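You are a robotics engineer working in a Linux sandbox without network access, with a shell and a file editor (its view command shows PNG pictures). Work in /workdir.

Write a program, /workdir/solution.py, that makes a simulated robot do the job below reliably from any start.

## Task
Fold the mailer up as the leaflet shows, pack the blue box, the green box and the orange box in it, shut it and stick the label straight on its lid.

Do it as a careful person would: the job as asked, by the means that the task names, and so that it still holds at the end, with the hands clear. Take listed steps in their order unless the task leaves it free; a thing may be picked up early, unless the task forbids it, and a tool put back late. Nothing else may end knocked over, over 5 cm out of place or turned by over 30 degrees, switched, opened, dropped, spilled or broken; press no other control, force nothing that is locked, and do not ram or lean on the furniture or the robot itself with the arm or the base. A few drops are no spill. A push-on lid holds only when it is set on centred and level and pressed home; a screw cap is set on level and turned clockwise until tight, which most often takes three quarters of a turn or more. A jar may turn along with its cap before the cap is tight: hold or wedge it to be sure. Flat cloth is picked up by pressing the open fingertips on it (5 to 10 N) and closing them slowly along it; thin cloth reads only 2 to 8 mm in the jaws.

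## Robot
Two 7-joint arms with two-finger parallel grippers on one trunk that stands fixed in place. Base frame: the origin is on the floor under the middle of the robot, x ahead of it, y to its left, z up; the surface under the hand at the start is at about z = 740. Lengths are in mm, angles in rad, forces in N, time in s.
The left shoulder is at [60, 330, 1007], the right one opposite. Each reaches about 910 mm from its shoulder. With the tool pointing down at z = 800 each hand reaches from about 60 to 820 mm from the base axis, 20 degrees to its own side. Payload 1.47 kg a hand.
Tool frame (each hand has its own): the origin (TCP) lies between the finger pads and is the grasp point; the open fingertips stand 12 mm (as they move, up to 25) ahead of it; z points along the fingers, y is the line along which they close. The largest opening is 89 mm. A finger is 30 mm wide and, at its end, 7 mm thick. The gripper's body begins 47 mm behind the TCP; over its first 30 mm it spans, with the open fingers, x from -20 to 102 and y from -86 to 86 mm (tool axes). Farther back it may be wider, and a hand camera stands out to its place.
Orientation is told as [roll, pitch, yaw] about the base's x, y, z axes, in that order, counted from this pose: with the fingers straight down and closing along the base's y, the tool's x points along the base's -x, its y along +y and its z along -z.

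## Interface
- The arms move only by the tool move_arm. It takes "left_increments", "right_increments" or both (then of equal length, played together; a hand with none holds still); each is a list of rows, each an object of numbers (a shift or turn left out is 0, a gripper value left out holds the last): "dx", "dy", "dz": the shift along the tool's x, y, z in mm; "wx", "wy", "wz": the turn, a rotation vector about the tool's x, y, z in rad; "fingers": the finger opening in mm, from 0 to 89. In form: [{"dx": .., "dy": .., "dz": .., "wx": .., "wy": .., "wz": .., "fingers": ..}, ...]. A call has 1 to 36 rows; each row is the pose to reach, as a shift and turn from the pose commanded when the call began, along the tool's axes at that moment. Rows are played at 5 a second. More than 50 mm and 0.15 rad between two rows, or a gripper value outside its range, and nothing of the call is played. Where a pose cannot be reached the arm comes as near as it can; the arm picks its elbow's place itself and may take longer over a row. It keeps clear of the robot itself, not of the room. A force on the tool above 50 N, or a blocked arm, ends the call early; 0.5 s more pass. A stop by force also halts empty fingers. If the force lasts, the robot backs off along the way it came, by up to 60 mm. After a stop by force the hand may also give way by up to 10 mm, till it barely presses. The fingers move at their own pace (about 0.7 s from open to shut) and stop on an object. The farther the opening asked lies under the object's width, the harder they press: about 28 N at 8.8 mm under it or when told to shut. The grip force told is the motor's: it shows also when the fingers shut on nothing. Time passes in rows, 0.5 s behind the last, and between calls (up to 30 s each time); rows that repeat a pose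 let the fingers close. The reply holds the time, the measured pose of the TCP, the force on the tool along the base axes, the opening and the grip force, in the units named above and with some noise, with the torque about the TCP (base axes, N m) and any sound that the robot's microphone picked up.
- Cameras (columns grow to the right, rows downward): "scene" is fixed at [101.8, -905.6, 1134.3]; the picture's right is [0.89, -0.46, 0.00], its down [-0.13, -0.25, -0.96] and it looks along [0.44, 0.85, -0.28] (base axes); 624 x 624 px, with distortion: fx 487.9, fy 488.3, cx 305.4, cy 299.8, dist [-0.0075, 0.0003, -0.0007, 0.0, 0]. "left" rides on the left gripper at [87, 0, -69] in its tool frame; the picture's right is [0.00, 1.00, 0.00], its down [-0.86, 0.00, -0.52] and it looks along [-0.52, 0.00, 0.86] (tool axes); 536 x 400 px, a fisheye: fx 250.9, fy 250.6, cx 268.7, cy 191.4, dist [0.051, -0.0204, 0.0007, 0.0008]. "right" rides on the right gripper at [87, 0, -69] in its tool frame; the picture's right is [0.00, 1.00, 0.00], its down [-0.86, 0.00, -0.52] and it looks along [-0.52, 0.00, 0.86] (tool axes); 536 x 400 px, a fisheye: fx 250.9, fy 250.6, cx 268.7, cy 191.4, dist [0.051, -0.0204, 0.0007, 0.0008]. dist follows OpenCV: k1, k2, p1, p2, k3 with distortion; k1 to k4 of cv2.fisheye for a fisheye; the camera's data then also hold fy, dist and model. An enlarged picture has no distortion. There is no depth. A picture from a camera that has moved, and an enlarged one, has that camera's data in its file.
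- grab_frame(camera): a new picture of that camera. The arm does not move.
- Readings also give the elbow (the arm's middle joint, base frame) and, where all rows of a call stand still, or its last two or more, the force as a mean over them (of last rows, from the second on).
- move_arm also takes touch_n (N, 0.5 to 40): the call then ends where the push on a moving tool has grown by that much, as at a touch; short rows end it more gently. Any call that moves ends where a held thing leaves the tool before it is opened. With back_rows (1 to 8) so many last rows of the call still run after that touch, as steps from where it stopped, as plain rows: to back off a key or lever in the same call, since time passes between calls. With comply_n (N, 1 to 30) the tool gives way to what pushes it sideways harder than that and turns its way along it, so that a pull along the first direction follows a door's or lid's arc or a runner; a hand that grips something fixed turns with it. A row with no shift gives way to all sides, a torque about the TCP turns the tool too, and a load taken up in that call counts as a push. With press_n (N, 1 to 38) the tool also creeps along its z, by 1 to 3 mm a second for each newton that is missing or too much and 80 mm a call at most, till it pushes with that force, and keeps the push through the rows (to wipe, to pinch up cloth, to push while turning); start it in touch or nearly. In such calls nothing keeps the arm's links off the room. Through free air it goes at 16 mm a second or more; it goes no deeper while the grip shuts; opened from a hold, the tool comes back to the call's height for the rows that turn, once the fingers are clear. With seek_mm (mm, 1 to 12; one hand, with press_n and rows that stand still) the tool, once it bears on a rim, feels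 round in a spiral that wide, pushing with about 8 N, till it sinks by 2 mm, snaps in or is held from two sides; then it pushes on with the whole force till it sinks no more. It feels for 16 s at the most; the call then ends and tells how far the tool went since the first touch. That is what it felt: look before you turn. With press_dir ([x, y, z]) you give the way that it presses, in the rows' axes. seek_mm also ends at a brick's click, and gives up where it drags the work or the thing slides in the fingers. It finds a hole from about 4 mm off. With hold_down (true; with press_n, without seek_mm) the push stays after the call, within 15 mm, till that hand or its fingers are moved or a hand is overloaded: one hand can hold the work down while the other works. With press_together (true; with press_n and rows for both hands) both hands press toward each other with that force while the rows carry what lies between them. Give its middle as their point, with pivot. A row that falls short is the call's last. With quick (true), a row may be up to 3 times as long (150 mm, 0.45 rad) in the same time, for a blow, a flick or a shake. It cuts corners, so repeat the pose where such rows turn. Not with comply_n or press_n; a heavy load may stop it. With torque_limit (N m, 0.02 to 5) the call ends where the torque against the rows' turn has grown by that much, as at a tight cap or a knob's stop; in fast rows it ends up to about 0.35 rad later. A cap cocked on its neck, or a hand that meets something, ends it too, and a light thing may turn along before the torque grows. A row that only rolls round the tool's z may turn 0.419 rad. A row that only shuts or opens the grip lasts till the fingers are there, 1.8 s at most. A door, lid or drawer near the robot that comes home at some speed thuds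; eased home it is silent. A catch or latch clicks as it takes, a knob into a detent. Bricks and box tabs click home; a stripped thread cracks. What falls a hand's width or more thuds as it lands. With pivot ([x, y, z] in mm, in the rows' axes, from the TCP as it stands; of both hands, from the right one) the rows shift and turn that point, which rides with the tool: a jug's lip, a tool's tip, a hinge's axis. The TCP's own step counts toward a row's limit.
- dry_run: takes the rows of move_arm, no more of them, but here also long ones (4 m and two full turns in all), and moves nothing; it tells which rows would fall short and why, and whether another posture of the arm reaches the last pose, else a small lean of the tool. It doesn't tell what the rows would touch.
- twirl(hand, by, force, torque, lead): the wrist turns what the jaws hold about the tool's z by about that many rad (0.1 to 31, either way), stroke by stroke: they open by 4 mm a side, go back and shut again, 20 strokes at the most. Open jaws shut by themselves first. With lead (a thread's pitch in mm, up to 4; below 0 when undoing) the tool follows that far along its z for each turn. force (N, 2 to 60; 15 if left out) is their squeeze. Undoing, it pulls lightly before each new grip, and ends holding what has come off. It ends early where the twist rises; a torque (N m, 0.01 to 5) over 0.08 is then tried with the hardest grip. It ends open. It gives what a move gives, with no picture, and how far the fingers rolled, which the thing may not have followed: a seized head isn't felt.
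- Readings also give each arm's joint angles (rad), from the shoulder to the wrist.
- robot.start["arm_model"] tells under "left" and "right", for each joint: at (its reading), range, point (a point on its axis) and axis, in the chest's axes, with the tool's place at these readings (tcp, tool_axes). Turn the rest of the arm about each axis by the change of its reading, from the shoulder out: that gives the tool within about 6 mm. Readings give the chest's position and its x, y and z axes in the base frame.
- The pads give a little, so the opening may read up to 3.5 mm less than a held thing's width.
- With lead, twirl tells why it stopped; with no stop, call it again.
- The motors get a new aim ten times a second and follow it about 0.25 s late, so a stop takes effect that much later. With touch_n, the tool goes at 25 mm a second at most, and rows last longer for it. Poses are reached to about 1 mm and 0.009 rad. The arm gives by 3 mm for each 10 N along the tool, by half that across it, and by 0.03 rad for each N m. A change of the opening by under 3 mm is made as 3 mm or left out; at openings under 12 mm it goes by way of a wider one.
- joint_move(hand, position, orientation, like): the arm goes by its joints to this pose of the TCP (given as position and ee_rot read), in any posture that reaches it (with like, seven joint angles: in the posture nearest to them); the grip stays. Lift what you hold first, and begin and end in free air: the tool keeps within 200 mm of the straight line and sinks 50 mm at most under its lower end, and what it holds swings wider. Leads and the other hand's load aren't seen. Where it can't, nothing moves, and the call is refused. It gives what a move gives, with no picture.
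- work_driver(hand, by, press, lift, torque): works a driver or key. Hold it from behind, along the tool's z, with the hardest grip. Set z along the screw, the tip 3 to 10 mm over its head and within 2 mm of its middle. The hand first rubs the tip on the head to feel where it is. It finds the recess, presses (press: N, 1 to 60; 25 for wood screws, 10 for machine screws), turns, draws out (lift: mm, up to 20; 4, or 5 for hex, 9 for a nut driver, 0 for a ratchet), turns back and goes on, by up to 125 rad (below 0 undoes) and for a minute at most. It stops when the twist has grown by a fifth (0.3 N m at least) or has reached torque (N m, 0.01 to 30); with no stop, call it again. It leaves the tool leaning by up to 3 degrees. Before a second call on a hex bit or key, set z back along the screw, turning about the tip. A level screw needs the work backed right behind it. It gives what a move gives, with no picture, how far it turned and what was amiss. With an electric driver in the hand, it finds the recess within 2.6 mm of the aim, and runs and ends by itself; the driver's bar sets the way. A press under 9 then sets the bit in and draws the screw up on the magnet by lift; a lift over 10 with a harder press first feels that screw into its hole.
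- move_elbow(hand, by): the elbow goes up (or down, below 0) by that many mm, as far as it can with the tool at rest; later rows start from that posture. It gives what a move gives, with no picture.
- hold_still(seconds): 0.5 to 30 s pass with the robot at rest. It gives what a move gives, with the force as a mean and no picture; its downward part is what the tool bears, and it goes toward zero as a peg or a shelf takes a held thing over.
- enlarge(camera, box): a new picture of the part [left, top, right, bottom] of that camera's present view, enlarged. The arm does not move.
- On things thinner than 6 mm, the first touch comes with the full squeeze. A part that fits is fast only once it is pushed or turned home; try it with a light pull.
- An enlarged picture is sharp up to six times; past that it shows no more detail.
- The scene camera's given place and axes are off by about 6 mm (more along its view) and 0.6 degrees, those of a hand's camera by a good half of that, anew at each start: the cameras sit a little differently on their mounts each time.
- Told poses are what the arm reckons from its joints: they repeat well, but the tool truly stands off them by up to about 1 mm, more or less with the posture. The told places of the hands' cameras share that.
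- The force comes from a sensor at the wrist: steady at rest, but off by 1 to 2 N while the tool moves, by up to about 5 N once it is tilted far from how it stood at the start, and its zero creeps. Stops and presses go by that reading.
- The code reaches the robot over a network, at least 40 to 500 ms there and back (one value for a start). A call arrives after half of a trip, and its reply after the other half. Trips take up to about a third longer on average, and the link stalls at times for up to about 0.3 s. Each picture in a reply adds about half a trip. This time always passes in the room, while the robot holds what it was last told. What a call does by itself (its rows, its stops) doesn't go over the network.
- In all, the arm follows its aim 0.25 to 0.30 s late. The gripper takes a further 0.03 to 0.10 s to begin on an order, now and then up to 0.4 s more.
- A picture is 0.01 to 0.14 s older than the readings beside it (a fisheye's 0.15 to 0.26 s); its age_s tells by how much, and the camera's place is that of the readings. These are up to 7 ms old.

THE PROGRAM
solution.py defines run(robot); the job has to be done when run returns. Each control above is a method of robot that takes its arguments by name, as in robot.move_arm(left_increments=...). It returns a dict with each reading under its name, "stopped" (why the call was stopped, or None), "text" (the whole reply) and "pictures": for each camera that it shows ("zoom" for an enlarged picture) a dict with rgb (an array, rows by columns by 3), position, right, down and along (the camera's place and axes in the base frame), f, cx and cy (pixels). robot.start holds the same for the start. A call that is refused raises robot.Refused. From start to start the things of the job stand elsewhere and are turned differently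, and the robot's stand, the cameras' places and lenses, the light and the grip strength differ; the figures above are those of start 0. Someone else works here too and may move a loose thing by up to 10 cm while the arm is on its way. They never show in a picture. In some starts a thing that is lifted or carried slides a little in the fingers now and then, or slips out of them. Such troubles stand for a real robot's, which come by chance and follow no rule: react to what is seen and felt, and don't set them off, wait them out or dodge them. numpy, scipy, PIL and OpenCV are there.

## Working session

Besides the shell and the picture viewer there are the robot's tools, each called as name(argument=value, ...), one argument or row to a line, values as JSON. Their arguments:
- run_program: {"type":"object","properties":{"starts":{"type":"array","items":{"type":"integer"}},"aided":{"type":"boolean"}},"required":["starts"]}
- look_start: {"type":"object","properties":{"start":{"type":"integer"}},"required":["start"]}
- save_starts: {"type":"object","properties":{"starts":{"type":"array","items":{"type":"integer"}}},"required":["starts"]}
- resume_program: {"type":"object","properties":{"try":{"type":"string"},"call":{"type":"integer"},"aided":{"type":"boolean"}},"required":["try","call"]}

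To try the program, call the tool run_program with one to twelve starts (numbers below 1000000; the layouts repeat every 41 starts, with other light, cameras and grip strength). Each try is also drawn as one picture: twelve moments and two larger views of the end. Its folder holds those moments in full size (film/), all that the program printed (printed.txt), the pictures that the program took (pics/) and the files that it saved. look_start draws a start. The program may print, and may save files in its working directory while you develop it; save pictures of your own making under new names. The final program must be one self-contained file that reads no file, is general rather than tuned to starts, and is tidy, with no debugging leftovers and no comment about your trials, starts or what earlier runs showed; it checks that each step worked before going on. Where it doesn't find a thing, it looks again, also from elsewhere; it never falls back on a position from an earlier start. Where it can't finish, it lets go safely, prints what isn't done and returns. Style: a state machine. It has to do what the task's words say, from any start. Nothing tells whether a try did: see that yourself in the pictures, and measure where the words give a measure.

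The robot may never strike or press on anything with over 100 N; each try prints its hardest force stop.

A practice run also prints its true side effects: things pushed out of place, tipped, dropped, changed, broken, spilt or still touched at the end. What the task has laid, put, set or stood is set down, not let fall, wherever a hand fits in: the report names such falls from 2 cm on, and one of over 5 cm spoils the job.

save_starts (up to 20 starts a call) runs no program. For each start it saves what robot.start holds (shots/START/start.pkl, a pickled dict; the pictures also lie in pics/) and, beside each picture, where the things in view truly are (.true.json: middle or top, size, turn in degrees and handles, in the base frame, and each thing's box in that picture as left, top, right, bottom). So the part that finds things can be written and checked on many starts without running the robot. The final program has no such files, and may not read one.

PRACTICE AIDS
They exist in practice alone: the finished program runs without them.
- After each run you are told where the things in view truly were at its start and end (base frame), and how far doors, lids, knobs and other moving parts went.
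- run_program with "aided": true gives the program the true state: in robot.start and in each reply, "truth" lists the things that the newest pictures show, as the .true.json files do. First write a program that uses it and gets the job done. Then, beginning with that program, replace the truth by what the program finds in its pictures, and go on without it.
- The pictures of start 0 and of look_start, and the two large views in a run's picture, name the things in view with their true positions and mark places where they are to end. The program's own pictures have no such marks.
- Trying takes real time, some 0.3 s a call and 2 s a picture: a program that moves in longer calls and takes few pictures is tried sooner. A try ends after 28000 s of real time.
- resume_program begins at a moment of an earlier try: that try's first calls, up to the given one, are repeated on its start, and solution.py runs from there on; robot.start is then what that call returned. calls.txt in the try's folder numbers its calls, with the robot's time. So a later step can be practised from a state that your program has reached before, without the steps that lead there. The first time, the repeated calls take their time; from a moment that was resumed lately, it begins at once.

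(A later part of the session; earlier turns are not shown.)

```bash
cd /workdir && wc -l dev/src/*.py && cat dev/src/a_core.py
```

```text
  475 dev/src/a_core.py
  419 dev/src/b_sight.py
  295 dev/src/c_plan.py
  732 dev/src/d_job.py
 1921 total
"""Fold a one-piece mailer, pack three boxes in it, shut it and label it.

Lengths are in mm and angles in degrees (joint angles in rad). The table frame is the base
frame lowered onto the table top. The mailer frame has its origin under the middle of the
mailer's base, x to the right and y toward the lid; `side` is +1 for right and -1 for left.
"""
import copy
import itertools
import re
from contextlib import suppress
from typing import NamedTuple

import cv2
import numpy as np
from scipy.optimize import least_squares
from scipy.spatial.transform import Rotation

TABLE_Z = 740.0
TRAVEL_Z = 320.0
HAND = {1: 'right', -1: 'left'}
SIDE = {'right': 1, 'left': -1}
OTHER = {'right': 'left', 'left': 'right'}


class Trouble(Exception):
    """A step did not work out."""


class OutOfReach(Trouble):
    """An arm fell well short of a pose."""


# ---------------------------------------------------------------- geometry

def vec(*v):
    return np.array(v, float)


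def sin(a):
    return np.sin(np.radians(a))


def cos(a):
    return np.cos(np.radians(a))


def wrap(a):
    return (a + 180) % 360 - 180


def turn(axis, angle):
    return Rotation.from_rotvec(np.radians(angle) * np.asarray(axis, float)).as_matrix()


X, Y, Z = np.eye(3)
DOWN = np.diag([-1.0, 1, -1])


class Pose(NamedTuple):
    """Place and axes of a tool, and its finger opening."""
    p: np.ndarray
    R: np.ndarray
    gap: float

    def shift(self, *d):
        return self._replace(p=self.p + d)

    def up(self, d):
        return self.shift(0, 0, d)

    def above(self, z=TRAVEL_Z):
        return self.up(max(0, z - self.p[2]))

    def back(self, d):
        return self.shift(*-d * self.R[:, 2])

    def jaws(self, gap):
        return self._replace(gap=gap)

    def about(self, centre, R):
        return Pose(centre + R @ (self.p - centre), R @ self.R, self.gap)

    def on(self, side):
        """The pose itself for the right side, its mirror image for the left."""
        flip = np.diag([side, 1.0, 1])
        return Pose(flip @ self.p, flip @ self.R @ np.diag([1.0, side, 1]), self.gap)


class Frame(NamedTuple):
    """A frame that lies on the table."""
    x: float
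    y: float
    yaw: float

    @property
    def R(self):
        return turn(Z, self.yaw)

    @property
    def origin(self):
        return vec(self.x, self.y, 0)

    def points(self, points):
        return np.asarray(points, float) @ self.R.T + self.origin

    def local(self, points):
        return (points - self.origin) @ self.R

    def out(self, pose):
        return Pose(self.points(pose.p), self.R @ pose.R, pose.gap)

    def into(self, pose):
        return Pose(self.local(pose.p), self.R.T @ pose.R, pose.gap)

    def near(self, other, distance, angle):
        return np.hypot(self.x - other.x, self.y - other.y) < distance and abs(wrap(self.yaw - other.yaw)) < angle


TABLE = Frame(0, 0, 0)


def between(a, b, step, angle):
    """How many rows of at most that step and angle (rad) lead from pose a to pose b."""
    swing = Rotation.from_matrix(b.R @ a.R.T).magnitude()
    return max(1, int(np.ceil(max(np.linalg.norm(b.p - a.p) / step, swing / angle) - 1e-6)))


def blend(a, b, count):
    swing = Rotation.from_matrix(b.R @ a.R.T).as_rotvec()
    shares = np.arange(1, count + 1) / count
    return [Pose(a.p + (b.p - a.p) * k, Rotation.from_rotvec(swing * k).as_matrix() @ a.R, b.gap) for k in shares]


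# ---------------------------------------------------------------- the gripper

def reach(gap):
    """How far the fingertips stand ahead of the TCP."""
    return np.sqrt(55 ** 2 - (gap / 2 - 9.03) ** 2) - 30


def aim(camera, lean_x=0.0, lean_y=0.0):
    """Tool axes: fingers down, camera toward -x turned by `camera`, the hand's top leaning toward +x and +y."""
    return turn(X, -lean_y) @ turn(Y, lean_x) @ turn(Z, camera) @ DOWN


def leaning(bearing, lean, camera):
    """Tool axes with the hand's top leaning toward a bearing."""
    return turn((-sin(bearing), cos(bearing), 0), lean) @ turn(Z, camera) @ DOWN


def tips(point, R, gap=0.0, pad=None):
    """Pose with the middle between the fingertips at a point, or the tip of the pad that lies toward `pad`."""
    across = 0 if pad is None else np.sign(R[:, 1] @ pad) * gap / 2
    return Pose(point - R @ vec(0, across, reach(gap)), R, gap)


FINGERS = np.array([(sx * x, sy * y, -z) for sx in (1, -1) for sy in (1, -1) for x, y, z in
                    [(12, 6, 0)] + [(16, 6, z) for z in range(4, 46)] + [(8.5, 11.5, z) for z in range(5, 46)]])


def in_the_way(points, pose):
    """Whether any of the points lies in the room that the hand takes up at a pose."""
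    x, y, z = ((points - pose.p) @ pose.R).T
    behind = reach(pose.gap) - z
    width = pose.gap / 2 + np.interp(behind, (0, 30, 50), (11, 16, 40))
    return ((behind > 0) & (abs(y) < width) & (x < np.where(z < -42, 115, 20)) & (x > np.where(z < -75, -50, -22))).any()


def poke(point, normal, R):
    """Pose in which the shut fingers' ends touch the plane through a point; the normal looks at the hand."""
    ends = FINGERS[FINGERS[:, 2] >= -5] @ R.T
    return tips(point - normal * (ends @ normal).min(), R)


def stroke(edge, along, normal, depth, R):
    """Pose in which the shut fingers touch a flap's face, `depth` in from its free edge."""
    body = FINGERS @ R.T
    return tips(edge - along * depth + normal * (1.5 - (body[body @ along <= depth] @ normal).min()), R)


# ---------------------------------------------------------------- the arms

SHOULDER = vec(60, -330, 1007 - TABLE_Z)
JOINTS = np.array([(0, 0, 0), (0, 0, 0), (0, 0, 293), (52.5, 0, 293), (-25, 0, 635.5), (-25, 0, 635.5), (-101, 0, 732.5)])
TCP, TOOL_AXES = vec(-101, 0, 882.4), np.diag([-1.0, -1, 1])
LOWEST, HIGHEST = vec(-3.05, -2.02, -3.05, -0.05, -3.05, -1.65, -3.05), vec(3.05, 2.05, 3.05, 3.15, 3.05, 3.1, 3.05)
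MIRROR = np.diag([1.0, -1, 1])
RADII = vec(*[60] * 3, *[55] * 9, *[48] * 3, 45, 45, 30)
SEEDS = np.array([(*upper, 2, *wrist, roll)
                  for upper in ((-1.1, 1, 1.3), (-0.4, 0.6, 1), (0.5, 0.3, 0), (1.3, 0.6, -0.8))
                  for wrist in ((0, 0.8), (1.6, 0.9), (-1.6, 0.9), (1.6, -0.9), (-1.6, -0.9), (0, -0.6))
                  for roll in (-2, 0, 2)])


def chain(Q):
    """Tool place and axes, joint axes and joint points of the right arm, for each row of joint angles."""
    R, t = np.tile(np.eye(3), (len(Q), 1, 1)), SHOULDER
    axes, points = np.empty((2, len(Q), 7, 3))
    for i, joint in enumerate(JOINTS):
        k, u, v = (1, 2, 0) if i % 2 else (2, 0, 1)
        axes[:, i], points[:, i] = R[:, :, k], R @ joint + t
        c, s = np.cos(Q[:, i, None]), np.sin(Q[:, i, None])
        R[:, :, u], R[:, :, v] = R[:, :, u] * c + R[:, :, v] * s, R[:, :, v] * c - R[:, :, u] * s
        t = points[:, i] - R @ joint
    return R @ TCP + t, R @ TOOL_AXES, axes, points


def solve(Q, pose, rounds):
    """Bring each posture to the pose by the least joint motion; also tells by how much each falls short."""
    for i in range(rounds + 1):
        p, R, axes, points = chain(Q)
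        error = np.c_[(pose.p - p) / 300, Rotation.from_matrix(pose.R @ R.transpose(0, 2, 1)).as_rotvec()]
        if i == rounds:
            return Q, 300 * np.linalg.norm(error, axis=1)
        J = np.concatenate([np.cross(axes, p[:, None] - points) / 300, axes], 2)
        step = (J @ np.linalg.solve(J.transpose(0, 2, 1) @ J + 1e-3 * np.eye(6), error[..., None]))[..., 0]
        Q = np.clip(Q + step * np.minimum(1, 0.4 / (abs(step).max(1, keepdims=True) + 1e-9)), LOWEST, HIGHEST)


def balls(Q):
    """Centres of the balls (RADII) that stand for an arm, from its foot to its camera."""
    p, R, axes, points = chain(Q)
    shoulder, elbow, wrist = points[:, 0], points[:, 3], points[:, 4]
    bend, flange = wrist - 200 * axes[:, 4], points[:, 6] - 97 * axes[:, 6]
    links = ((shoulder - 267 * Z, shoulder, (0.3, 0.65, 1)), (shoulder, elbow, (0.3, 0.55, 0.8, 1)),
             (elbow, bend, (0.5, 1)), (bend, wrist, (0.33, 0.66, 1)), (flange, p, (0, 0.2, 0.4, 0.6)))
    centres = [a + (b - a) * k for a, b, shares in links for k in shares]
    return np.stack(centres + [p - 75 * R[:, :, 2], p + R @ vec(92, 0, -80)], 1)


def strain(Q, short, other):
    """How badly each posture suits: out of reach, near joint limits, itself, the other arm or the table."""
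    def room(a, ra, b, rb):
        return (np.linalg.norm(a[:, :, None] - b[:, None], axis=-1) - ra[:, None] - rb).min((1, 2))

    def over(value, limit):
        return np.maximum(0, value - limit)

    arm = balls(Q)
    own = room(arm[:, 10:], RADII[10:], arm[:, :6], RADII[:6])
    mate = room(arm[:, 3:14], RADII[3:14], other[None], RADII)
    height = (arm[:, 4:12, 2] - RADII[4:12]).min(1)
    return (np.minimum(short, 60) + 12 * over(0.35, np.minimum(Q - LOWEST, HIGHEST - Q)).sum(1)
            + over(40, own) / 5 + over(50, mate) / 8 + over(150, height) / 30
            + over(abs(Q[:, 2]), 1) / 2 + over(abs(Q[:, 4]), 1.2) / 2
            + over(-0.4, Q[:, 1]) * 2 + over(0.75, Q[:, 3]) * 8 + over(0.3, Q[:, 5]) * 3)


def postures(hand, path, other, now=None):
    """Postures at the path's first pose and the strain of following it from each.

    `other` holds the other arm's joint angles. With `now`, the first posture is the one that rows lead to.
    """
    if hand == 'left':
        path = [Pose(MIRROR @ q.p, MIRROR @ q.R @ MIRROR, q.gap) for q in path]
    other = balls(np.array([other]))[0] @ MIRROR

    def follow(Q, poses):
        worst = np.zeros(len(Q))
        for a, b in zip([poses[0], *poses], poses):
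            for pose in blend(a, b, between(a, b, 50, 0.2)):
                Q, short = solve(Q, pose, 4)
                worst = np.maximum(worst, strain(Q, short, other))
        return Q, worst

    first, lead = solve(SEEDS, path[0], 30)[0], np.zeros(1)
    if now is not None:
        p, R, _, _ = chain(np.array([now]))
        led, lead = follow(np.array([now]), [Pose(p[0], R[0], 0), path[0]])
        first = np.vstack([led, first])
    cost = follow(first, path)[1]
    cost[0] = max(cost[0], lead[0])
    return first, cost


def overhead(hand, pose, z=TRAVEL_Z):
    """A pose of the table frame raised to a height, and drawn in where the arm would not reach that far."""
    pose = pose.above(z)
    out = pose.back(250).p - SHOULDER * (1, SIDE[hand], 1)
    length = np.hypot(*out[:2])
    excess = np.clip(length - np.sqrt(max(685 ** 2 - out[2] ** 2, 0)), 0, 120)
    return pose.shift(*-out[:2] * excess / length, 0)


REST = {hand: Pose(vec(340, -450 * side, TRAVEL_Z + 20), aim(0), 89) for hand, side in SIDE.items()}
RESTING = solve(SEEDS[-17:-16], REST['right'], 30)[0][0]
ROW_KEYS = ('dx', 'dy', 'dz', 'wx', 'wy', 'wz', 'fingers')


class Hands:
    """Moves the two hands through poses that are given in `frame`."""

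    def __init__(self, robot):
        self.robot, self.frame = robot, TABLE
        self.reply = robot.start if 'left_position' in robot.start else robot.hold_still(seconds=0.5)
        self.aim = {hand: self.read(hand) for hand in OTHER}
        self.trust = dict.fromkeys(OTHER, 2)
        self.clicks = 0

    def read(self, hand):
        """The measured pose in the table frame."""
        R = Rotation.from_euler('xyz', self.reply[hand + '_ee_rot']).as_matrix() @ DOWN
        return Pose(self.reply[hand + '_position'] - TABLE_Z * Z, R, self.gap(hand))

    def gap(self, hand):
        return self.reply[hand + '_finger_gap']

    def joints(self, hand):
        return self.reply[hand + '_joint angles']

    def force(self, hand):
        return self.frame.R.T @ self.reply[hand + '_contact_force']

    def at(self, hand):
        """The commanded pose."""
        return self.frame.into(self.aim[hand])

    def place(self, hand):
        """The measured pose."""
        return self.frame.into(self.read(hand))

    def adopt(self, hand, gap):
        self.aim[hand], self.trust[hand] = self.read(hand).jaws(gap), 0

    def track(self, hand):
        """Rows count from the commanded pose, which is never told: correct its estimate whenever the hand is free."""
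        aim, now = self.aim[hand], self.read(hand)
        if np.linalg.norm(self.force(hand)) < 3:
            shift, swing = now.p - aim.p, Rotation.from_matrix(now.R @ aim.R.T).as_rotvec()
            lost = np.linalg.norm(shift) > 4 or np.linalg.norm(swing) > 0.05
            if lost or now.p[2] > 100:
                self.trust[hand] = 1 if lost else min(self.trust[hand] + 1, 8)
                k = 1 / self.trust[hand]
                self.aim[hand] = Pose(aim.p + k * shift, Rotation.from_rotvec(k * swing).as_matrix() @ aim.R, aim.gap)

    def increments(self, rows):
        """Each hand's poses of the table frame as rows of a call."""
        def row(start, pose):
            shift, swing = start.R.T @ (pose.p - start.p), Rotation.from_matrix(start.R.T @ pose.R).as_rotvec()
            return dict(zip(ROW_KEYS, map(float, (*shift, *swing, np.clip(pose.gap, 0, 89)))))

        return {hand + '_increments': [row(self.aim[hand], pose) for pose in poses] for hand, poses in rows.items()}

    def follows(self, hand, path):
        """Whether rows would lead a hand along a path from its present posture."""
        rows = self.increments({hand: [self.frame.out(pose) for pose in path[::len(path) // 36 + 1]]})
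        with suppress(self.robot.Refused):
            return 'every row is in reach' in self.robot.dry_run(**rows)['text']
        return False

    def send(self, rows, **options):
        """One call of move_arm; tells how many rows were played, or 0 when a touch ended it."""
        self.reply = self.robot.move_arm(**self.increments(rows), **options)
        text, stop = self.reply['text'], self.reply['stopped'] or ''
        short = re.search(r'out of reach.*?row (\d+).*?short by ([\d.]+) mm and ([\d.]+) rad', text)
        self.clicks += 'click' in text
        for hand in OTHER:
            if stop or (short and hand in rows):
                self.adopt(hand, rows.get(hand, [self.aim[hand]])[-1].gap)
            elif hand in rows:
                self.aim[hand] = rows[hand][-1]
                self.track(hand)
        if 'left the tool' in stop:
            return int(stop.split('row ')[1].split()[0])
        if 'as was asked' in stop:
            return 0
        if stop:
            raise Trouble('the arm was stopped: ' + stop)
        if short and (float(short[2]) > 15 or float(short[3]) > 0.1):
            raise OutOfReach('the arm cannot reach')
        return int(short[1]) if short else max(map(len, rows.values()))

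    def play(self, paths, step=40, angle=0.13, **options):
        """Lead hands through their poses together; tells whether a touch ended it."""
        def rows_between(start, goal, step=step, angle=angle):
            count = max(between(start[hand], goal[hand], step, angle) for hand in goal)
            return [dict(zip(goal, poses)) for poses in zip(*(blend(start[hand], goal[hand], count) for hand in goal))]

        kept, rows = dict(self.aim), []
        for poses in zip(*paths.values()):
            rows += rows_between(rows[-1] if rows else kept, dict(zip(paths, map(self.frame.out, poses))))
        while rows:
            played = self.send({hand: [row[hand] for row in rows[:36]] for hand in rows[0]}, **options)
            if not played:
                return True
            if self.reply['stopped']:
                rows = [{**kept, **row} for row in rows[played - 1:]]
                rows[:1] = rows_between(self.aim, rows[0])
            else:
                rows = rows[played:] and rows_between(self.aim, rows[played], 49, 0.145) + rows[played + 1:]
        return False

    def go(self, hand, *poses, **options):
        return self.play({hand: poses}, **options)

    def grip(self, hand, gap):
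        """Set the fingers and tell their opening. Letting go also relaxes the arm where it stands."""
        letting_go = gap > self.gap(hand) > self.aim[hand].gap
        self.go(hand, *[self.at(hand).jaws(gap)] * 3)
        if letting_go:
            self.adopt(hand, gap)
        return self.gap(hand)

    def wait(self, seconds):
        self.reply = self.robot.hold_still(seconds=seconds)

    def effort(self, hand, path, other=RESTING):
        """The least strain with which a hand can follow a path, and the posture for it."""
        path = [self.frame.out(q) for q in path]
        Q, cost = postures(hand, [overhead(hand, path[0]), *path], other)
        return cost.min(), Q[cost.argmin()]

    def over(self, hand, pose, z=TRAVEL_Z):
        return self.frame.into(overhead(hand, self.frame.out(pose), z))

    def jump(self, hand, pose, choices):
        """Go by the joints to a pose of the table frame, in the first of some postures to which there is a way."""
        for like in choices:
            with suppress(self.robot.Refused):
                self.reply = self.robot.joint_move(
                    hand=hand, position=(pose.p + TABLE_Z * Z).tolist(), like=like.tolist(),
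                    orientation=Rotation.from_matrix(pose.R @ DOWN).as_euler('xyz').tolist())
                self.adopt(hand, self.aim[hand].gap)
                return True
        return False

    def detour(self, hand, pose, choices):
        """Jump to a pose from the resting place, trying several postures there."""
        for like in (RESTING, choices[0], RESTING):
            if not self.jump(hand, REST[hand], [like]):
                with suppress(OutOfReach):
                    self.go(hand, self.frame.into(REST[hand]).jaws(self.aim[hand].gap))
            if self.jump(hand, pose, choices):
                return

    def rise(self, hand):
        if self.aim[hand].p[2] < TRAVEL_Z - 5:
            with suppress(OutOfReach):
                self.go(hand, *[self.over(hand, self.at(hand), z) for z in (130, TRAVEL_Z)], step=48)

    def fly(self, hand, pose, *later, afresh=False):
        """Go over the top to a pose, in a posture that suits the poses to come."""
        self.rise(hand)
        path = [self.over(hand, pose), pose, *later]
        top = self.frame.out(path[0])
        Q, cost = postures(hand, [self.frame.out(q) for q in path], self.joints(OTHER[hand]), self.joints(hand))
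        if afresh or cost[0] > cost.min() + 0.7 or between(self.aim[hand], top, np.inf, 2.8) > 1:
            choices = Q[1 + np.argsort(cost[1:])[:6]]
            if not self.jump(hand, top, choices) and (afresh or not self.follows(hand, path)):
                self.detour(hand, top, choices)
        try:
            self.go(hand, *[self.over(hand, pose, z) for z in (TRAVEL_Z, 130)], pose, step=48)
        except OutOfReach:
            if afresh:
                raise
            self.fly(hand, pose, *later, afresh=True)

    def feel(self, hand, pose, depth=4):
        """Come down on a surface; tells by how much it lies above the pose."""
        self.go(hand, pose.up(30), pose.up(5))
        self.go(hand, pose.up(-depth), step=1.5, touch_n=1.5)
        return self.place(hand).p[2] - pose.p[2]

    def press(self, hand, pose, push):
        """From a pose that about touches, bear on the work with about that force vector."""
        self.go(hand, pose.up(6), pose.up(6), step=8)
        idle, shift = self.force(hand), push / 3.5
        for _ in range(6):
            self.go(hand, pose.shift(*shift), step=4)
            missing = push + self.force(hand) - idle
            if np.linalg.norm(missing) < 3.5:
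                return
            shift += missing / 3
        if abs(missing[2]) > 8:
            raise Trouble('nothing bears the hand')
```

```bash
cd /workdir && cat dev/src/c_plan.py
```

```text
# ---------------------------------------------------------------- poses at the mailer, told for its right side

class Flap(NamedTuple):
    """A flap that lies flat: a point of its hinge, the bearing of its free edge, its length, the camera's turn."""
    hinge: tuple
    bearing: float
    length: float
    camera: float

    @property
    def out(self):
        return vec(cos(self.bearing), sin(self.bearing), 0)

    def along(self, angle):
        return self.out * cos(angle) + Z * sin(angle)

    def under(self, angle):
        return self.out * sin(angle) - Z * cos(angle)

    def hooked(self, angle, lean, bite):
        """An open finger's pad bears on the free edge."""
        return tips(vec(*self.hinge, 0) + self.along(angle) * (self.length - bite),
                    leaning(self.bearing, lean, self.camera), 70, self.out)

    def pushed(self, angle, lean):
        """The shut fingers bear on the underside."""
        R, low = leaning(self.bearing, lean, self.camera), self.lowest
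        edge = vec(*self.hinge, 1.5) + self.along(angle) * self.length + 1.5 * self.under(angle)
        depth = np.interp(angle, (low, low + 30), (14, 21))
        if angle + lean < 90:
            return tips(edge + depth * R[:, 2] + self.along(-lean) * np.interp(angle + lean, (45, 75), (8.5, 11.5)), R)
        return poke(edge - self.along(angle) * depth, self.under(angle), R)

    def entry(self, lean):
        """The shut fingers stand just outside the raised edge."""
        return self.pushed(self.lowest, lean).shift(*10 * self.out)

    @property
    def lowest(self):
        """The angle from which shut fingers get under the edge."""
        return np.degrees(np.arcsin(19 / self.length))

    @property
    def handle(self):
        """The fingers hold the flap upright."""
        return tips(vec(*self.hinge, self.length - 23.5), aim(self.camera))


class Fold(NamedTuple):
    """How a flat flap is folded: card springs back, so it is bent far past the angle at which it is to rest."""
    flap: Flap
    bite: float
    leans: tuple
    bend: float
    dwell: float
    rest: float
    held_at: tuple
    holds: tuple


FOLDS = {'front': Fold(Flap((40, -51.5), -90, 71, 180), 10, (20, 8), 144, 8, 86, (-30, 30), ((135, 0), (90, 0), (180, 270))),
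         'tuck': Fold(Flap((30, 222.1), 90, 64, 180), 10, (8,), 120, 0, 59, (-40, 160), ((225, 0), (225, 90), (270, 180))),
         'back ear': Fold(Flap((90, 81), 0, 47.5, 90), 6, (26,), 170, 2, 90, (-20, 20), ((180, 0), (180, 270)))}
BACK_HINGE, LID_HINGE, TUCK_HINGE = vec(0, 51.5, 1.5), vec(0, 51.5, 72.4), vec(0, 51.5, 172.1)


def front_grip(angle):
    return tips(vec(40, -51.5 - 46 * cos(angle), 1.5 + 46 * sin(angle)), aim(180, 15, angle - 90))


def round_front_ear(angle, clear=1.5):
    """Upright shut fingers behind the ear of the standing front wall."""
    normal, R = vec(sin(angle), -cos(angle), 0), aim(90)
    return tips(vec(90 + 34 * cos(angle), -51.5 + 34 * sin(angle), 32) + normal * (clear - (FINGERS @ R.T @ normal).min()), R)


def tuck_grip(back):
    """The upright tuck flap as a handle for the lid and the back wall, which stand at an angle."""
    return FOLDS['tuck'].flap.handle.shift(0, 170.6 * (cos(back) - 1), 170.6 * sin(back))


def back_ear_grip(back):
    return tips(vec(90, 29, 26), aim(90, 0, -26)).about(BACK_HINGE, turn(X, back - 90))


def under_strip(x, z):
    return tips(vec(x, 12, z), aim(90, 35))


def behind_strip(angle):
    """Shut fingers raise the straight side strip."""
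    point = vec(93.2 + 134 * cos(angle), 12, 1.5 + 134 * sin(angle))
    return tips(point + np.interp(angle, (10, 55), (16, 6)) * vec(sin(angle), 0, -cos(angle)), aim(90, 35, -26 * angle / 80))


def on_inner_wall(angle):
    """Shut fingers bend the inner wall over the top of the upright outer wall."""
    normal = vec(cos(angle), 0, sin(angle))
    point = vec(93.2 - 6.7 * sin(angle / 2) - 48 * sin(angle), 12, 72.6 + 6.7 * cos(angle / 2) + 48 * cos(angle))
    return poke(point + 1.5 * normal, normal, aim(90, np.interp(angle, (0, 90), (35, 0)), -26))


def over_side(x, z, outer=97):
    """One pad on the inner wall, the other outside the outer wall."""
    return tips(vec(x, 16, z), aim(90, 0, -26), outer - x, -X)


def side_grip(y, z, lean):
    return tips(vec(90, y, z), aim(90, 0, -lean))


def behind_tuck(angle):
    along, normal = vec(0, -sin(angle), cos(angle)), vec(0, cos(angle), sin(angle))
    return stroke(TUCK_HINGE + 35 * X + 64 * along, along, normal, 16, aim(90, 10, -np.interp(angle, (30, 150), (0, 42))))


def behind_wing(angle, clear=0):
    along, normal = vec(cos(angle), -sin(angle), 0), vec(sin(angle), cos(angle), 0)
    return stroke(vec(82, 51.5, 125) + 61 * along + clear * normal, along, normal, 18, leaning(-30, 75, -30))


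def on_rim(depth):
    return tips(vec(90.5, 22, 74 - depth), aim(90, 55), 30, -X)


def lid_point(angle, distance):
    """A point of the lid's outer face; the upright lid has the angle 0."""
    return LID_HINGE + turn(X, angle) @ vec(0, 1.5, distance)


def behind_lid(point, lean, gap):
    return tips(point, aim(180, 0, lean), gap, Y)


def astride_lid(angle):
    """One pad on the lid, the other on the tuck flap, which is bent in so far that it clears the front wall."""
    on_lid = lid_point(angle, np.interp(angle, (0, 45), (78, 65)))
    on_tuck = LID_HINGE + turn(X, angle) @ (99.7 * Z + turn(X, 114) @ vec(0, 1.5, 40))
    span = on_lid - on_tuck
    return behind_lid(on_lid, -np.degrees(np.arctan2(span[2], span[1])), np.linalg.norm(span))


def on_lid(angle):
    """One pad stays on the lid while the jaws open bit by bit, so that the other passes out over the front wall."""
    point, gap = lid_point(angle, 65), min(47 + 1.5 * (angle - 64), 71)
    return behind_lid(point, -max(12, np.degrees(np.arcsin((point[2] - 79) / gap))), gap)


def shutting():
    """The stages in which the left hand comes down astride the upright lid, leads it and follows it home."""
    down = [behind_lid(vec(0, 55, z), 8, max(36, 71 - z / 5)) for z in range(225, 159, -5)]
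    stages = down, map(astride_lid, (*range(0, 51, 5), 53, 56, 59, 62)), map(on_lid, range(64, 93, 2))
    return [[pose.on(-1) for pose in stage] for stage in stages]


# ---------------------------------------------------------------- poses at a box and at the label, in their frames

SQUEEZE = 7
LABEL_SPOT, LID_Z = Frame(20, 0, 0), 72.0


def box_grip(extents):
    """Across the box's width, leaning toward the camera so that the hand clears the upright lid."""
    return tips(vec(0, 0, extents[2] - 12), aim(0, -12), extents[1]).jaws(extents[1] - SQUEEZE)


def box_grips(frame, extents):
    return [frame._replace(yaw=frame.yaw + flip).out(box_grip(extents)) for flip in (0, 180)]


def opened(grip, play=16):
    return grip.jaws(min(grip.gap + SQUEEZE + play, 89))


def way_aside(grip, down):
    """A way for a box: the grip, poses in the air, the pose in which it comes down and that in which it is left."""
    return [grip, grip.up(30), down.up(30), down, down]


def way_in(grip, extents, mailer, middle, slot):
    """Over the tray's side, down near its middle, and along its floor to a slot at the back, leaning off the wall."""
    tilt = -18 * np.sign(slot)
    entry = Frame(middle, 2, 90).out(box_grip(extents))
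    down = Frame(slot, 7, 90).out(box_grip(extents).about(0 * Z, turn(X, tilt)).up(extents[1] / 2 * abs(sin(tilt))))
    beside = entry.shift(300 * np.sign(mailer.local(grip.p)[0]), 0, 110)
    return [grip, grip.up(30), *map(mailer.out, (beside, entry.up(110), entry, down))]


def stays_clear(way, mailer, angles):
    """Whether the hand can take a box and set off with it without touching the raised parts of the mailer."""
    points = mailer.points(np.vstack(list(outlines(angles).values())))
    poses = [way[0].up(40).jaws(89), opened(way[0]), *blend(way[1], way[2], 12)]
    return not any(in_the_way(points[points[:, 2] > 10], pose) for pose in poses)


def label_grip(camera, swing):
    """On the label's overhanging end, with the hand swung round in the label's plane."""
    R = turn(X, 90) @ turn(Y, swing) @ turn(Z, camera) @ DOWN
    return tips(vec(0, -27 - 8 * abs(sin(swing)), LABEL_Z), R)


def label_pick(grip):
    """Come in with the pads tilted, so that they bend the free end up, and peel the label off its feeder."""
    grip = grip.about(vec(0, -15, LABEL_Z), turn(X, -25))
    return [grip.shift(*step) for step in ((0, -40, 40), (0, -30, -4), (0, 0, -4), (0, 0, 0), (0, -2, 16), (0, -6, 46), (0, -24, 100))]


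def label_lay(grip, pitch):
    """Lower the held label till its far end bears on the lid, and draw the fingers off its near end."""
    down = grip.about(vec(0, 38, LABEL_Z), turn(X, -pitch)).up(LID_Z - LABEL_Z - 3)
    off = down.shift(0, -32 * cos(pitch), 32 * sin(pitch))
    return [LABEL_SPOT.out(pose) for pose in (down.up(60), down.up(10), down, off, off.shift(0, -60, 40))]


# ---------------------------------------------------------------- room to work

PIVOT = vec(0, 45, 0)
BLANK = list(outlines({}).values())
BLANK_POINTS = np.vstack(BLANK)[::3]


def clearance(room, points):
    return lookup(room, ROOM.cells(np.atleast_2d(points)))


def work_place(room):
    """Where the blank is folded: lid away from the robot, within reach of both hands, with room beside the strips."""
    hands = sample_outline(rectangle(-350, 350, -95, 55), 15)[0]
    points = np.vstack([BLANK_POINTS, hands[hands[:, 0] > 0], hands * (0.8, 1, 1), (30, 330, 0)])
    places = [Frame(403, y, -90) for y in range(95, 250, 10)]
    return max(places, key=lambda place: min(clearance(room, place.points(points)).min(), 12) - place.y / 200)


def tray_places(room):
    """Where the tray may stand while it is packed; the first place is the best, and the mailer is shut there."""
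    def space(place):
        return clearance(room, place.points((93, 0, 0)))[0]

    best = max((Frame(460, y, -90) for y in range(30, 81, 10)), key=lambda place: min(space(place), 110) - place.y / 200)
    others = [Frame(best.x + x, best.y + y, -90) for x in (0, 30, 60) for y in range(-100, 81, 20)]
    return [best] + sorted((place for place in others if space(place) > 20), key=lambda place: np.hypot(*(place.origin - best.origin)[:2]))


def route(start, goal, room):
    """Frames that slide and turn the flat blank to a goal, well clear of everything fixed."""
    def frames(via, swing, shares):
        knots = np.c_[[ends[0], via, via, ends[1]], start.yaw + swing * vec(0, *shares, 1)]
        gone = np.r_[0, np.cumsum(np.linalg.norm(np.diff(knots, axis=0) * (1, 1, 4.5), axis=1) + 1e-3)]
        steps = np.linspace(0, gone[-1], int(gone[-1] / 30) + 2)
        pivots = [Frame(*pivot) for pivot in zip(*(np.interp(steps, gone, column) for column in knots.T))]
        return [Frame(*pivot.points(-PIVOT)[:2], pivot.yaw) for pivot in pivots]

    def cost(path):
        points = np.array([frame.points(BLANK_POINTS) for frame in path])
        near = np.maximum(0, 30 - clearance(room, points).min(1))
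        return len(path) + (near ** 2).sum() / 40 + np.maximum(0, points[..., 1].max() - 340) / 10

    ends = [frame.points(PIVOT)[:2] for frame in (start, goal)]
    short = wrap(goal.yaw - start.yaw)
    vias = [np.mean(ends, 0), *itertools.product(range(440, 561, 60), range(-40, 201, 60))]
    swings = [short, short - 360 * np.sign(short)] if abs(short) > 100 else [short]
    return min((frames(via, swing, shares) for via in vias for swing in swings
                for shares in ((0.5, 0.5), (0, 1), (0, 0), (1, 1), (0.2, 0.8))), key=cost)


def swept(path):
    """Distances from all that the blank and the fingers pass over on a route and at its end."""
    start, goal = path[0], path[-1]
    shapes = [frame.points(shape) for frame in path for shape in BLANK]
    shapes += [footprint(start, -75, 75, -165, 330), footprint(goal, -290, 290, -130, 125), footprint(goal, -140, 140, -165, 330)]
    return distances(np.max([ROOM.paint([shape]) for shape in shapes], 0))


def parking_place(used, room, others, more):
    """A frame at which a box is out of the way and easy to take up again, if possible with room left for `more`."""
    def spread(places, count):
        for place in places:
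            if not count or spread(places[(abs(places - place) >= (110, 70)).any(1)], count - 1) is not None:
                return place
        return None

    x, y, _ = np.moveaxis(ROOM.grid, -1, 0)
    regions = cv2.connectedComponents(((room > 20) & (x > 385)).astype(np.uint8))[1]
    table = regions == np.bincount(regions[(used == 0) & (regions > 0)]).argmax()
    free = table & (used > 12) & (ROOM.paint([box_footprint(*box, 26) for box in others]) == 0)
    fits = cv2.erode(free.astype(np.uint8), np.ones((9, 17), np.uint8)) & (np.hypot(x - 60, y - 330) < 680)
    places = ROOM.grid[::2, ::2][fits[::2, ::2] > 0][:, :2]
    places = places[np.argsort(np.linalg.norm(places - (600, 300), axis=1))]
    for count in range(more, -1, -1):
        place = spread(places, count)
        if place is not None:
            return Frame(*place, 0)
    raise Trouble('there is no room to put a box aside')
```

```bash
cd /workdir && sed -n 1,380p dev/src/d_job.py
```

```text
# ---------------------------------------------------------------- the job

SLOTS = {'blue': (0, 47), 'green': (-12, -48), 'orange': (0, 0)}
SPRINGY = ('lid', 'tuck', 'left wing', 'right wing')


class Job:
    """What is known about the things on the table, and the steps that work on them."""

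    def __init__(self, robot):
        self.robot, self.hands = robot, Hands(robot)
        self.mounts = {hand: np.zeros(6) for hand in OTHER}
        self.mailer = self.label = self.room = self.goal = None
        self.angles, self.boxes, self.clicks_before, self.retaken = {}, {}, {}, []
        self.carrier = self.fallen = self.label_hold = None

    # ------------------------------------------------------------ looking

    def view(self, hand):
        self.hands.go(hand, *[self.hands.at(hand)] * 2)
        picture = self.robot.grab_frame(camera=hand)['pictures'][hand]
        return View(picture, hand, self.hands.gap(hand), self.mounts[hand])

    def look(self, hand, target, bearing, elevation=60, distance=400):
        """A picture of a place on the table, from a bearing that counts from the robot toward the hand's side."""
        pose = overhead(hand, looking(target, 180 + SIDE[hand] * bearing, elevation, distance), 0)
        self.hands.fly(hand, self.hands.frame.into(pose))
        return self.view(hand)

    def measure(self, views, free=(), search=True, anyhow=False):
        """Update the mailer's place and the `free` angles; tells whether the pictures show it well enough."""
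        starts = [self.mailer]
        if search:
            score, rough = spot_mailer(views, self.angles, self.mailer, anyhow)
            if score < 0.45:
                return False
            starts = [rough] if rough.near(self.mailer, 8, 4) else [rough, self.mailer]
        loose = sorted({*free, *(name for name in SPRINGY if name in self.angles)})
        frame, angles, support = max((fit_mailer(views, start, self.angles, loose) for start in starts), key=lambda fit: fit[2])
        if support < 35:
            return False
        self.mailer = self.hands.frame = frame
        self.angles.update({name: angles[name] for name in free})
        return True

    def middle(self):
        return np.minimum(self.mailer.points((0, 20, 30)), (540, 400, 30))

    def locate(self, hand, free=(), alone=True):
        """Find the mailer where it now is; the hands' poses count in its frame from here on."""
        if alone:
            self.retire(OTHER[hand])
        views = []
        for bearing in (70, 30, 110):
            views.append(self.look(hand, self.middle(), bearing))
            if self.measure(views, free):
                return
        if not self.measure(views, free, anyhow=True):
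            raise Trouble('the mailer does not show')

    def verify(self, hand, changes, *setbacks):
        """Take on new hinge angles if the mailer's silhouette shows them; else the old ones or those of a setback."""
        new = {**self.angles, **changes}
        rivals = [self.angles] + [{**new, **setback} for setback in setbacks]

        def signs(eye):
            return [telltale(self.mailer.local(eye), new, rival) for rival in rivals]

        def worth(look):
            return min(abs(sign).sum() for sign in signs(outlook(self.middle(), 180 + SIDE[hand] * look[0], look[1], 400)))

        self.retire(OTHER[hand])
        self.angles, evidence = new, np.zeros(len(rivals))
        for look in sorted(itertools.product((30, 70, 110), (60, 42)), key=worth, reverse=True)[:3]:
            view = self.look(hand, self.middle(), *look)
            self.measure([view], search=False)
            scores, sizes = np.transpose([(agreement(view, self.mailer, sign), abs(sign).sum()) for sign in signs(view.place)])
            if scores.min() > 0.3:
                return
            evidence += scores * sizes
        self.angles = rivals[evidence.argmin()]
        raise Trouble('the fold has not taken')

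    def confirm(self, hand):
        """A last look from where the hand is, in case the mailer was moved."""
        before = self.mailer
        if self.measure([self.view(hand)]) and not before.near(self.mailer, 8, 4):
            raise Trouble('the mailer has moved')

    def find_box(self, name, views, area=Map(200, 850, -500, 650, 2), tolerance=2.6):
        error, *found = min((spot_box(view, name, area) for view in views), key=lambda spot: spot[0])
        if error < tolerance:
            self.boxes[name] = found
        return error < tolerance

    def refind_box(self, name, view):
        """Update a box, which may lean on something, and its neighbours from a picture of its last place."""
        x, y, _ = self.boxes[name][0]
        area = Map(x - 170, x + 170, y - 170, y + 170, 1.5)
        for other in self.boxes.keys() - {name}:
            self.find_box(other, [view], area)
        return self.find_box(name, [view], area, 4.2)

    def seek_box(self, name):
        """Look for a box round its last place, then all over the table."""
        last = [self.boxes[name][0].origin] if name in self.boxes else []
        for target in (*last, *[vec(x, y, 0) for y in (300, 60, -200) for x in (560, 380)]):
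            hand = 'left' if target[1] > -60 else 'right'
            self.retire(OTHER[hand])
            view = self.look(hand, np.minimum(target, (640, 460, 0)), 0, 75, 380)
            if self.find_box(name, [view]) or (last and self.refind_box(name, view)):
                return
        raise Trouble(f'the {name} box does not show')

    def find_label(self, views, area=Map(200, 850, -600, 300, 2)):
        for view in views:
            label = spot_label(view, area)
            if label:
                self.label = label
                return True
        return False

    def seek_label(self):
        """Look for the label round its last place, then all over the table."""
        last = [self.label.origin] if self.label else []
        for target in (*last, *[vec(x, y, 0) for y in (-400, -200, 0) for x in (530, 360)]):
            for bearing, elevation in ((0, 80), (-60, 65)):
                if self.find_label([self.look('right', target + LABEL_Z * Z, bearing, elevation, 320)]):
                    return
        raise Trouble('the label does not show')

    # ------------------------------------------------------------ small moves

    def retire(self, hand):
        if np.linalg.norm(self.hands.aim[hand].p - REST[hand].p) > 10:
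            self.hands.fly(hand, self.hands.frame.into(REST[hand]))

    def easiest(self, options):
        """Of options (hand, path, ...), the one that its arm follows best, or None if all are out of reach."""
        cost, best = min(((self.hands.effort(*option[:2])[0], i) for i, option in enumerate(options)))
        return options[best] if cost < 8 else None

    def pinch(self, hand, least, most, what):
        if not least < self.hands.grip(hand, 0) < most:
            raise Trouble(f'the fingers have missed the {what}')

    def take(self, hand, pose, opening, thickness, what, *later):
        """Come in along the fingers and grip card."""
        self.hands.fly(hand, pose.jaws(opening).back(80), pose, *later)
        self.hands.go(hand, pose.jaws(opening))
        self.pinch(hand, thickness - 2, thickness + 3, what)

    def release(self, hand, opening, distance=70):
        self.hands.grip(hand, opening)
        self.hands.go(hand, self.hands.at(hand).back(distance))

    def let_go(self, for_good=False):
        """Set down what is carried, open the fingers and lift both hands clear. The label is kept for another try."""
        hands = self.hands
        if for_good and self.label_hold:
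            self.carrier, self.label_hold = 'right', None
        for hand in OTHER:
            with suppress(Trouble):
                if hand == self.carrier:
                    hands.go(hand, hands.at(hand).up(8 - hands.at(hand).p[2]), step=5, touch_n=4)
            with suppress(Trouble):
                if hands.at(hand).p[2] < 250 and not (self.label_hold and hand == 'right'):
                    self.release(hand, min(hands.gap(hand) + 20, 89), 40)
            with suppress(Trouble):
                hands.rise(hand)
        self.carrier = None

    # ------------------------------------------------------------ making room

    def survey(self):
        """Find all things, correct the cameras' mounts on the blank's outline and map the free table."""
        for mount in self.mounts.values():
            mount[:] = 0
        views = [self.view(hand) for hand in OTHER]
        for side, hand in HAND.items():
            self.retire(OTHER[hand])
            views.append(self.look(hand, vec(380, -200 * side, 0), 0, 88, 440))
            centre = np.minimum(spot_mailer(views, {})[1].points(PIVOT), (500, 300, 0))
            views += [self.look(hand, centre, bearing, 70, 430) for bearing in (-60, 90)]
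        score, rough = spot_mailer(views, {})
        self.mailer = fit_mailer(views, rough, {}, calibrate=True)[0]
        singles = [fit_mailer([view], self.mailer, {}) for view in views[2:]]
        if score < 0.6 or sum(support > 60 and self.mailer.near(frame, 3, 3) for frame, _, support in singles) < 5:
            raise Trouble('the pictures do not agree on the blank')
        for name in BOXES:
            if not self.find_box(name, views):
                self.seek_box(name)
        if not self.find_label(views[1:5]):
            self.retire('left')
            self.seek_label()
        loose = [self.mailer.points(shape) for shape in BLANK] + [box_footprint(*box) for box in self.boxes.values()]
        self.room = distances(obstacles(views, loose, self.label))
        self.goal = work_place(self.room)

    def clear(self):
        """Put aside the boxes that lie where the blank has to go."""
        used = swept(route(self.mailer, self.goal, self.room))
        blocking = [name for name, box in self.boxes.items() if clearance(used, box_outline(*box)).min() < 9]
        if not blocking:
            return None
        name = max(blocking, key=lambda name: self.boxes[name][0].x)
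        others = [box for other, box in self.boxes.items() if other != name]
        place = parking_place(used, self.room, others, len(blocking) - 1)
        self.carry(name, *self.approach(name, lambda grip, extents: way_aside(grip, place.out(box_grip(extents)))))
        return 'again'

    def ways(self, name, way):
        """A box's way from each of its grips. With another box close beside it, it is only drawn away, by its ends."""
        frame, extents = self.boxes[name]
        grips = box_grips(frame, extents)
        for other, box in self.boxes.items():
            if other != name and in_the_way(box_outline(*box) + 12 * Z, opened(grips[0])):
                away = -35 * np.sign(frame.local(box[0].origin)[1]) * frame.R[:, 1]
                ends = box_grips(frame._replace(yaw=frame.yaw + 90), extents[[1, 0, 2]])
                return [way_aside(grip, grip.shift(*away)) for grip in ends]
        return [way(grip, extents) for grip in grips]

    def best_way(self, name, way, mailer):
        """The hand and the path for a box that keep clear of the mailer at some place; None if there are none."""
        self.hands.frame = TABLE
        paths = [path for path in self.ways(name, way) if stays_clear(path, mailer, self.angles)]
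        return self.easiest(list(itertools.product(OTHER, paths))) if paths else None

    def approach(self, name, way):
        """Bring the better hand just over a box, looking at it twice on the way down. Gives the hand and its path."""
        def corrected(path):
            if not self.refind_box(name, self.view(hand)):
                self.seek_box(name)
                return None
            return next((other for other in self.ways(name, way) if between(other[0], path[0], 25, 0.4) == 1), None)

        hands = self.hands
        for attempt in range(5):
            best = self.best_way(name, way, self.mailer)
            if attempt and not best:
                raise Trouble(f'the {name} box lies close to the mailer')
            best = best or self.easiest(list(itertools.product(OTHER, self.ways(name, way))))
            if not best:
                raise Trouble(f'the {name} box is out of reach')
            hand, path = best
            self.retire(OTHER[hand])
            hands.fly(hand, hands.over(hand, path[0], 135).jaws(89), *path)
            path = corrected(path)
            if path:
                hands.go(hand, path[0].up(40).jaws(89))
                path = corrected(path)
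            if path:
                return hand, path
        raise Trouble(f'the {name} box does not stay in view')

    def carry(self, name, hand, path, play=16):
        """Take a box from just above, carry it along a path and set it down by touch."""
        def move(*poses, **options):
            touched = hands.go(hand, *poses, **options)
            if hands.reply[hand + '_finger_force'] < 4:
                self.carrier, self.fallen = None, name
                raise Trouble(f'the {name} box has slipped from the fingers')
            return touched

        hands, (grip, *air, entry, down) = self.hands, path
        width, frame = grip.gap + SQUEEZE, self.boxes[name][0]
        hands.go(hand, *[opened(grip, play).above(hands.at(hand).p[2])] * 2)
        if hands.go(hand, opened(grip, play), step=5, touch_n=6):
            hands.go(hand, hands.at(hand).up(1))
        if not width - 3.7 < hands.grip(hand, grip.gap) < width + 3:
            raise Trouble(f'the fingers have missed the {name} box')
        self.carrier, self.fallen = hand, None
        move(*air, air[-1], step=35, angle=0.12)
        move(entry.up(7), step=5, touch_n=6)
        height = hands.at(hand).p[2] - entry.p[2]
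        if height > 45:
            move(*air[::-1], step=25, angle=0.1)
            raise Trouble(f'the {name} box has met the rim')
        if down is not entry:
            hands.go(hand, entry.up(height + 2), down.up(height), step=10)
        hands.go(hand, down.up(-4), step=3, touch_n=3.5)
        self.carrier = None
        hands.grip(hand, width + 7)
        swing = down.R @ grip.R.T
        self.boxes[name][0] = Frame(*down.back(-reach(width)).p[:2], frame.yaw + np.degrees(np.arctan2(swing[1, 0], swing[0, 0])))
        hands.go(hand, hands.at(hand).back(40), hands.at(hand).back(40).above(130))

    # ------------------------------------------------------------ folding

    def plan_fold(self, name, sides):
        """The easiest way to fold a flat flap: who works and who holds where. None if it is out of reach."""
        fold, ways = FOLDS[name], []
        flap = fold.flap
        for holder, side, (bearing, camera) in itertools.product(OTHER, sides, fold.holds):
            hold = poke(vec(*fold.held_at, 3), Z, leaning(bearing, 25, camera)).on(side)
            cost, posture = self.hands.effort(holder, [hold])
            for lean in fold.leans if cost < 8 else ():
                path = [pose.on(side) for pose in (
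                    flap.hooked(0, 3.5, -6), flap.hooked(58, min(lean, 14), 6), flap.entry(lean).up(45), flap.entry(lean),
                    flap.pushed(fold.bend, lean))]
                total = cost + self.hands.effort(OTHER[holder], path, posture)[0] - lean / 30
                ways.append((total, len(ways), holder, hold, side, lean, path))
        return min(ways)[2:] if ways and min(ways)[0] < 8 else None

    def fold(self, name, panel, way):
        """Hold the blank down, lift a flap's edge with one pad, then bend the flap over with shut fingers."""
        holder, hold, side, lean, path = way
        hands, worker, fold = self.hands, OTHER[holder], FOLDS[name]
        flap = fold.flap

        def go(*poses, **options):
            hands.go(worker, *[pose.on(side) for pose in poses], **options)

        self.retire(worker)
        hands.fly(holder, hold.up(25))
        hands.fly(worker, hands.over(worker, path[0], 190), *path)
        self.confirm(worker)
        level = np.clip(hands.feel(worker, path[0]), -2.5, 2.5) - 0.5
        hands.press(holder, hold, 4 * flap.out * (side, 1, 1) - 27 * Z)

        def hooked(angle, bite):
            return flap.hooked(angle, np.interp(angle, (0, 58), (3.5, min(lean, 14))), bite).up(level)

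        go(*[hooked(0, bite) for bite in (-6, -2, 2, 1 + fold.bite / 2, fold.bite, fold.bite)],
           *[hooked(angle, np.interp(angle, (24, 60), (fold.bite, min(fold.bite - 1, 6))))
             for angle in (*range(3, 25, 3), *range(30, 58, 6), 58)], step=8)
        go(hooked(48, 3), hooked(38, -10), hooked(38, -12).up(22), *[flap.entry(lean).up(45)] * 3, flap.entry(lean))
        go(*[flap.pushed(angle, lean) for angle in np.arange(flap.lowest, fold.bend, 8)],
           *[flap.pushed(fold.bend, lean)] * (2 + 5 * fold.dwell), step=12)
        go(*[flap.pushed(angle, lean) for angle in np.linspace(fold.bend, fold.rest - 8, 6)],
           flap.pushed(fold.rest - 8, lean).shift(*8 * flap.out).up(60))
        hands.go(worker, hands.over(worker, path[0], 190))
        hands.go(holder, hold.up(15), hold.up(100))
        self.verify(worker, {panel: fold.rest})

    def fold_ends(self):
        """Fold up the front wall and the tuck flap, and use the first as a handle to bring the blank to its work place."""
        self.locate('left')
        in_place = self.mailer.near(self.goal, 10, 5)
        if self.angles and not in_place:
            if not self.clear():
                self.haul(min(self.angles))
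            return 'again'
        for name in ('front', 'tuck'):
            way = name not in self.angles and self.plan_fold(name, (1, -1))
            if way:
                self.fold(name, name, way)
                return None if len(self.angles) == 2 and in_place else 'again'
        if len(self.angles) < 2:
            raise Trouble('the blank is out of reach')
        return None

    def grab_flap(self, hand, name, side, *later):
        """Catch a half-raised flap between the fingers and hold it upright."""
        flap = FOLDS[name].flap
        slant = 0.7 * (flap.length - 25) * cos(self.angles[name]) * flap.out
        ways = [flap.handle.shift(*slant * k).up(-4 * k).jaws(gap).on(side) for k, gap in ((1, 66), (1, 50), (0.5, 30), (0, 12))]
        self.hands.fly(hand, self.hands.over(hand, ways[0], 220), ways[0], *later)
        self.confirm(hand)
        self.hands.go(hand, *ways)
        self.pinch(hand, 1, 6, name + ' flap')

    def haul(self, name):
        """Slide the blank along its route by an upright flap, as far as one grip will do."""
        path, handle = route(self.mailer, self.goal, self.room), FOLDS[name].flap.handle.up(1.5)
        for count in (len(path), len(path) * 2 // 3 + 1, len(path) // 3 + 1):
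            best = self.easiest([(hand, [self.mailer.into(frame.out(handle.on(side))) for frame in path[:count]], side)
                                 for hand in OTHER for side in (1, -1)])
            if best:
                break
        else:
            raise Trouble('no hand can slide the blank')
        hand, poses, side = best
        self.retire(OTHER[hand])
        self.grab_flap(hand, name, side, *poses)
        self.hands.go(hand, *poses, step=14, angle=0.06)
        self.mailer = path[count - 1]
        self.release(hand, 60)
```

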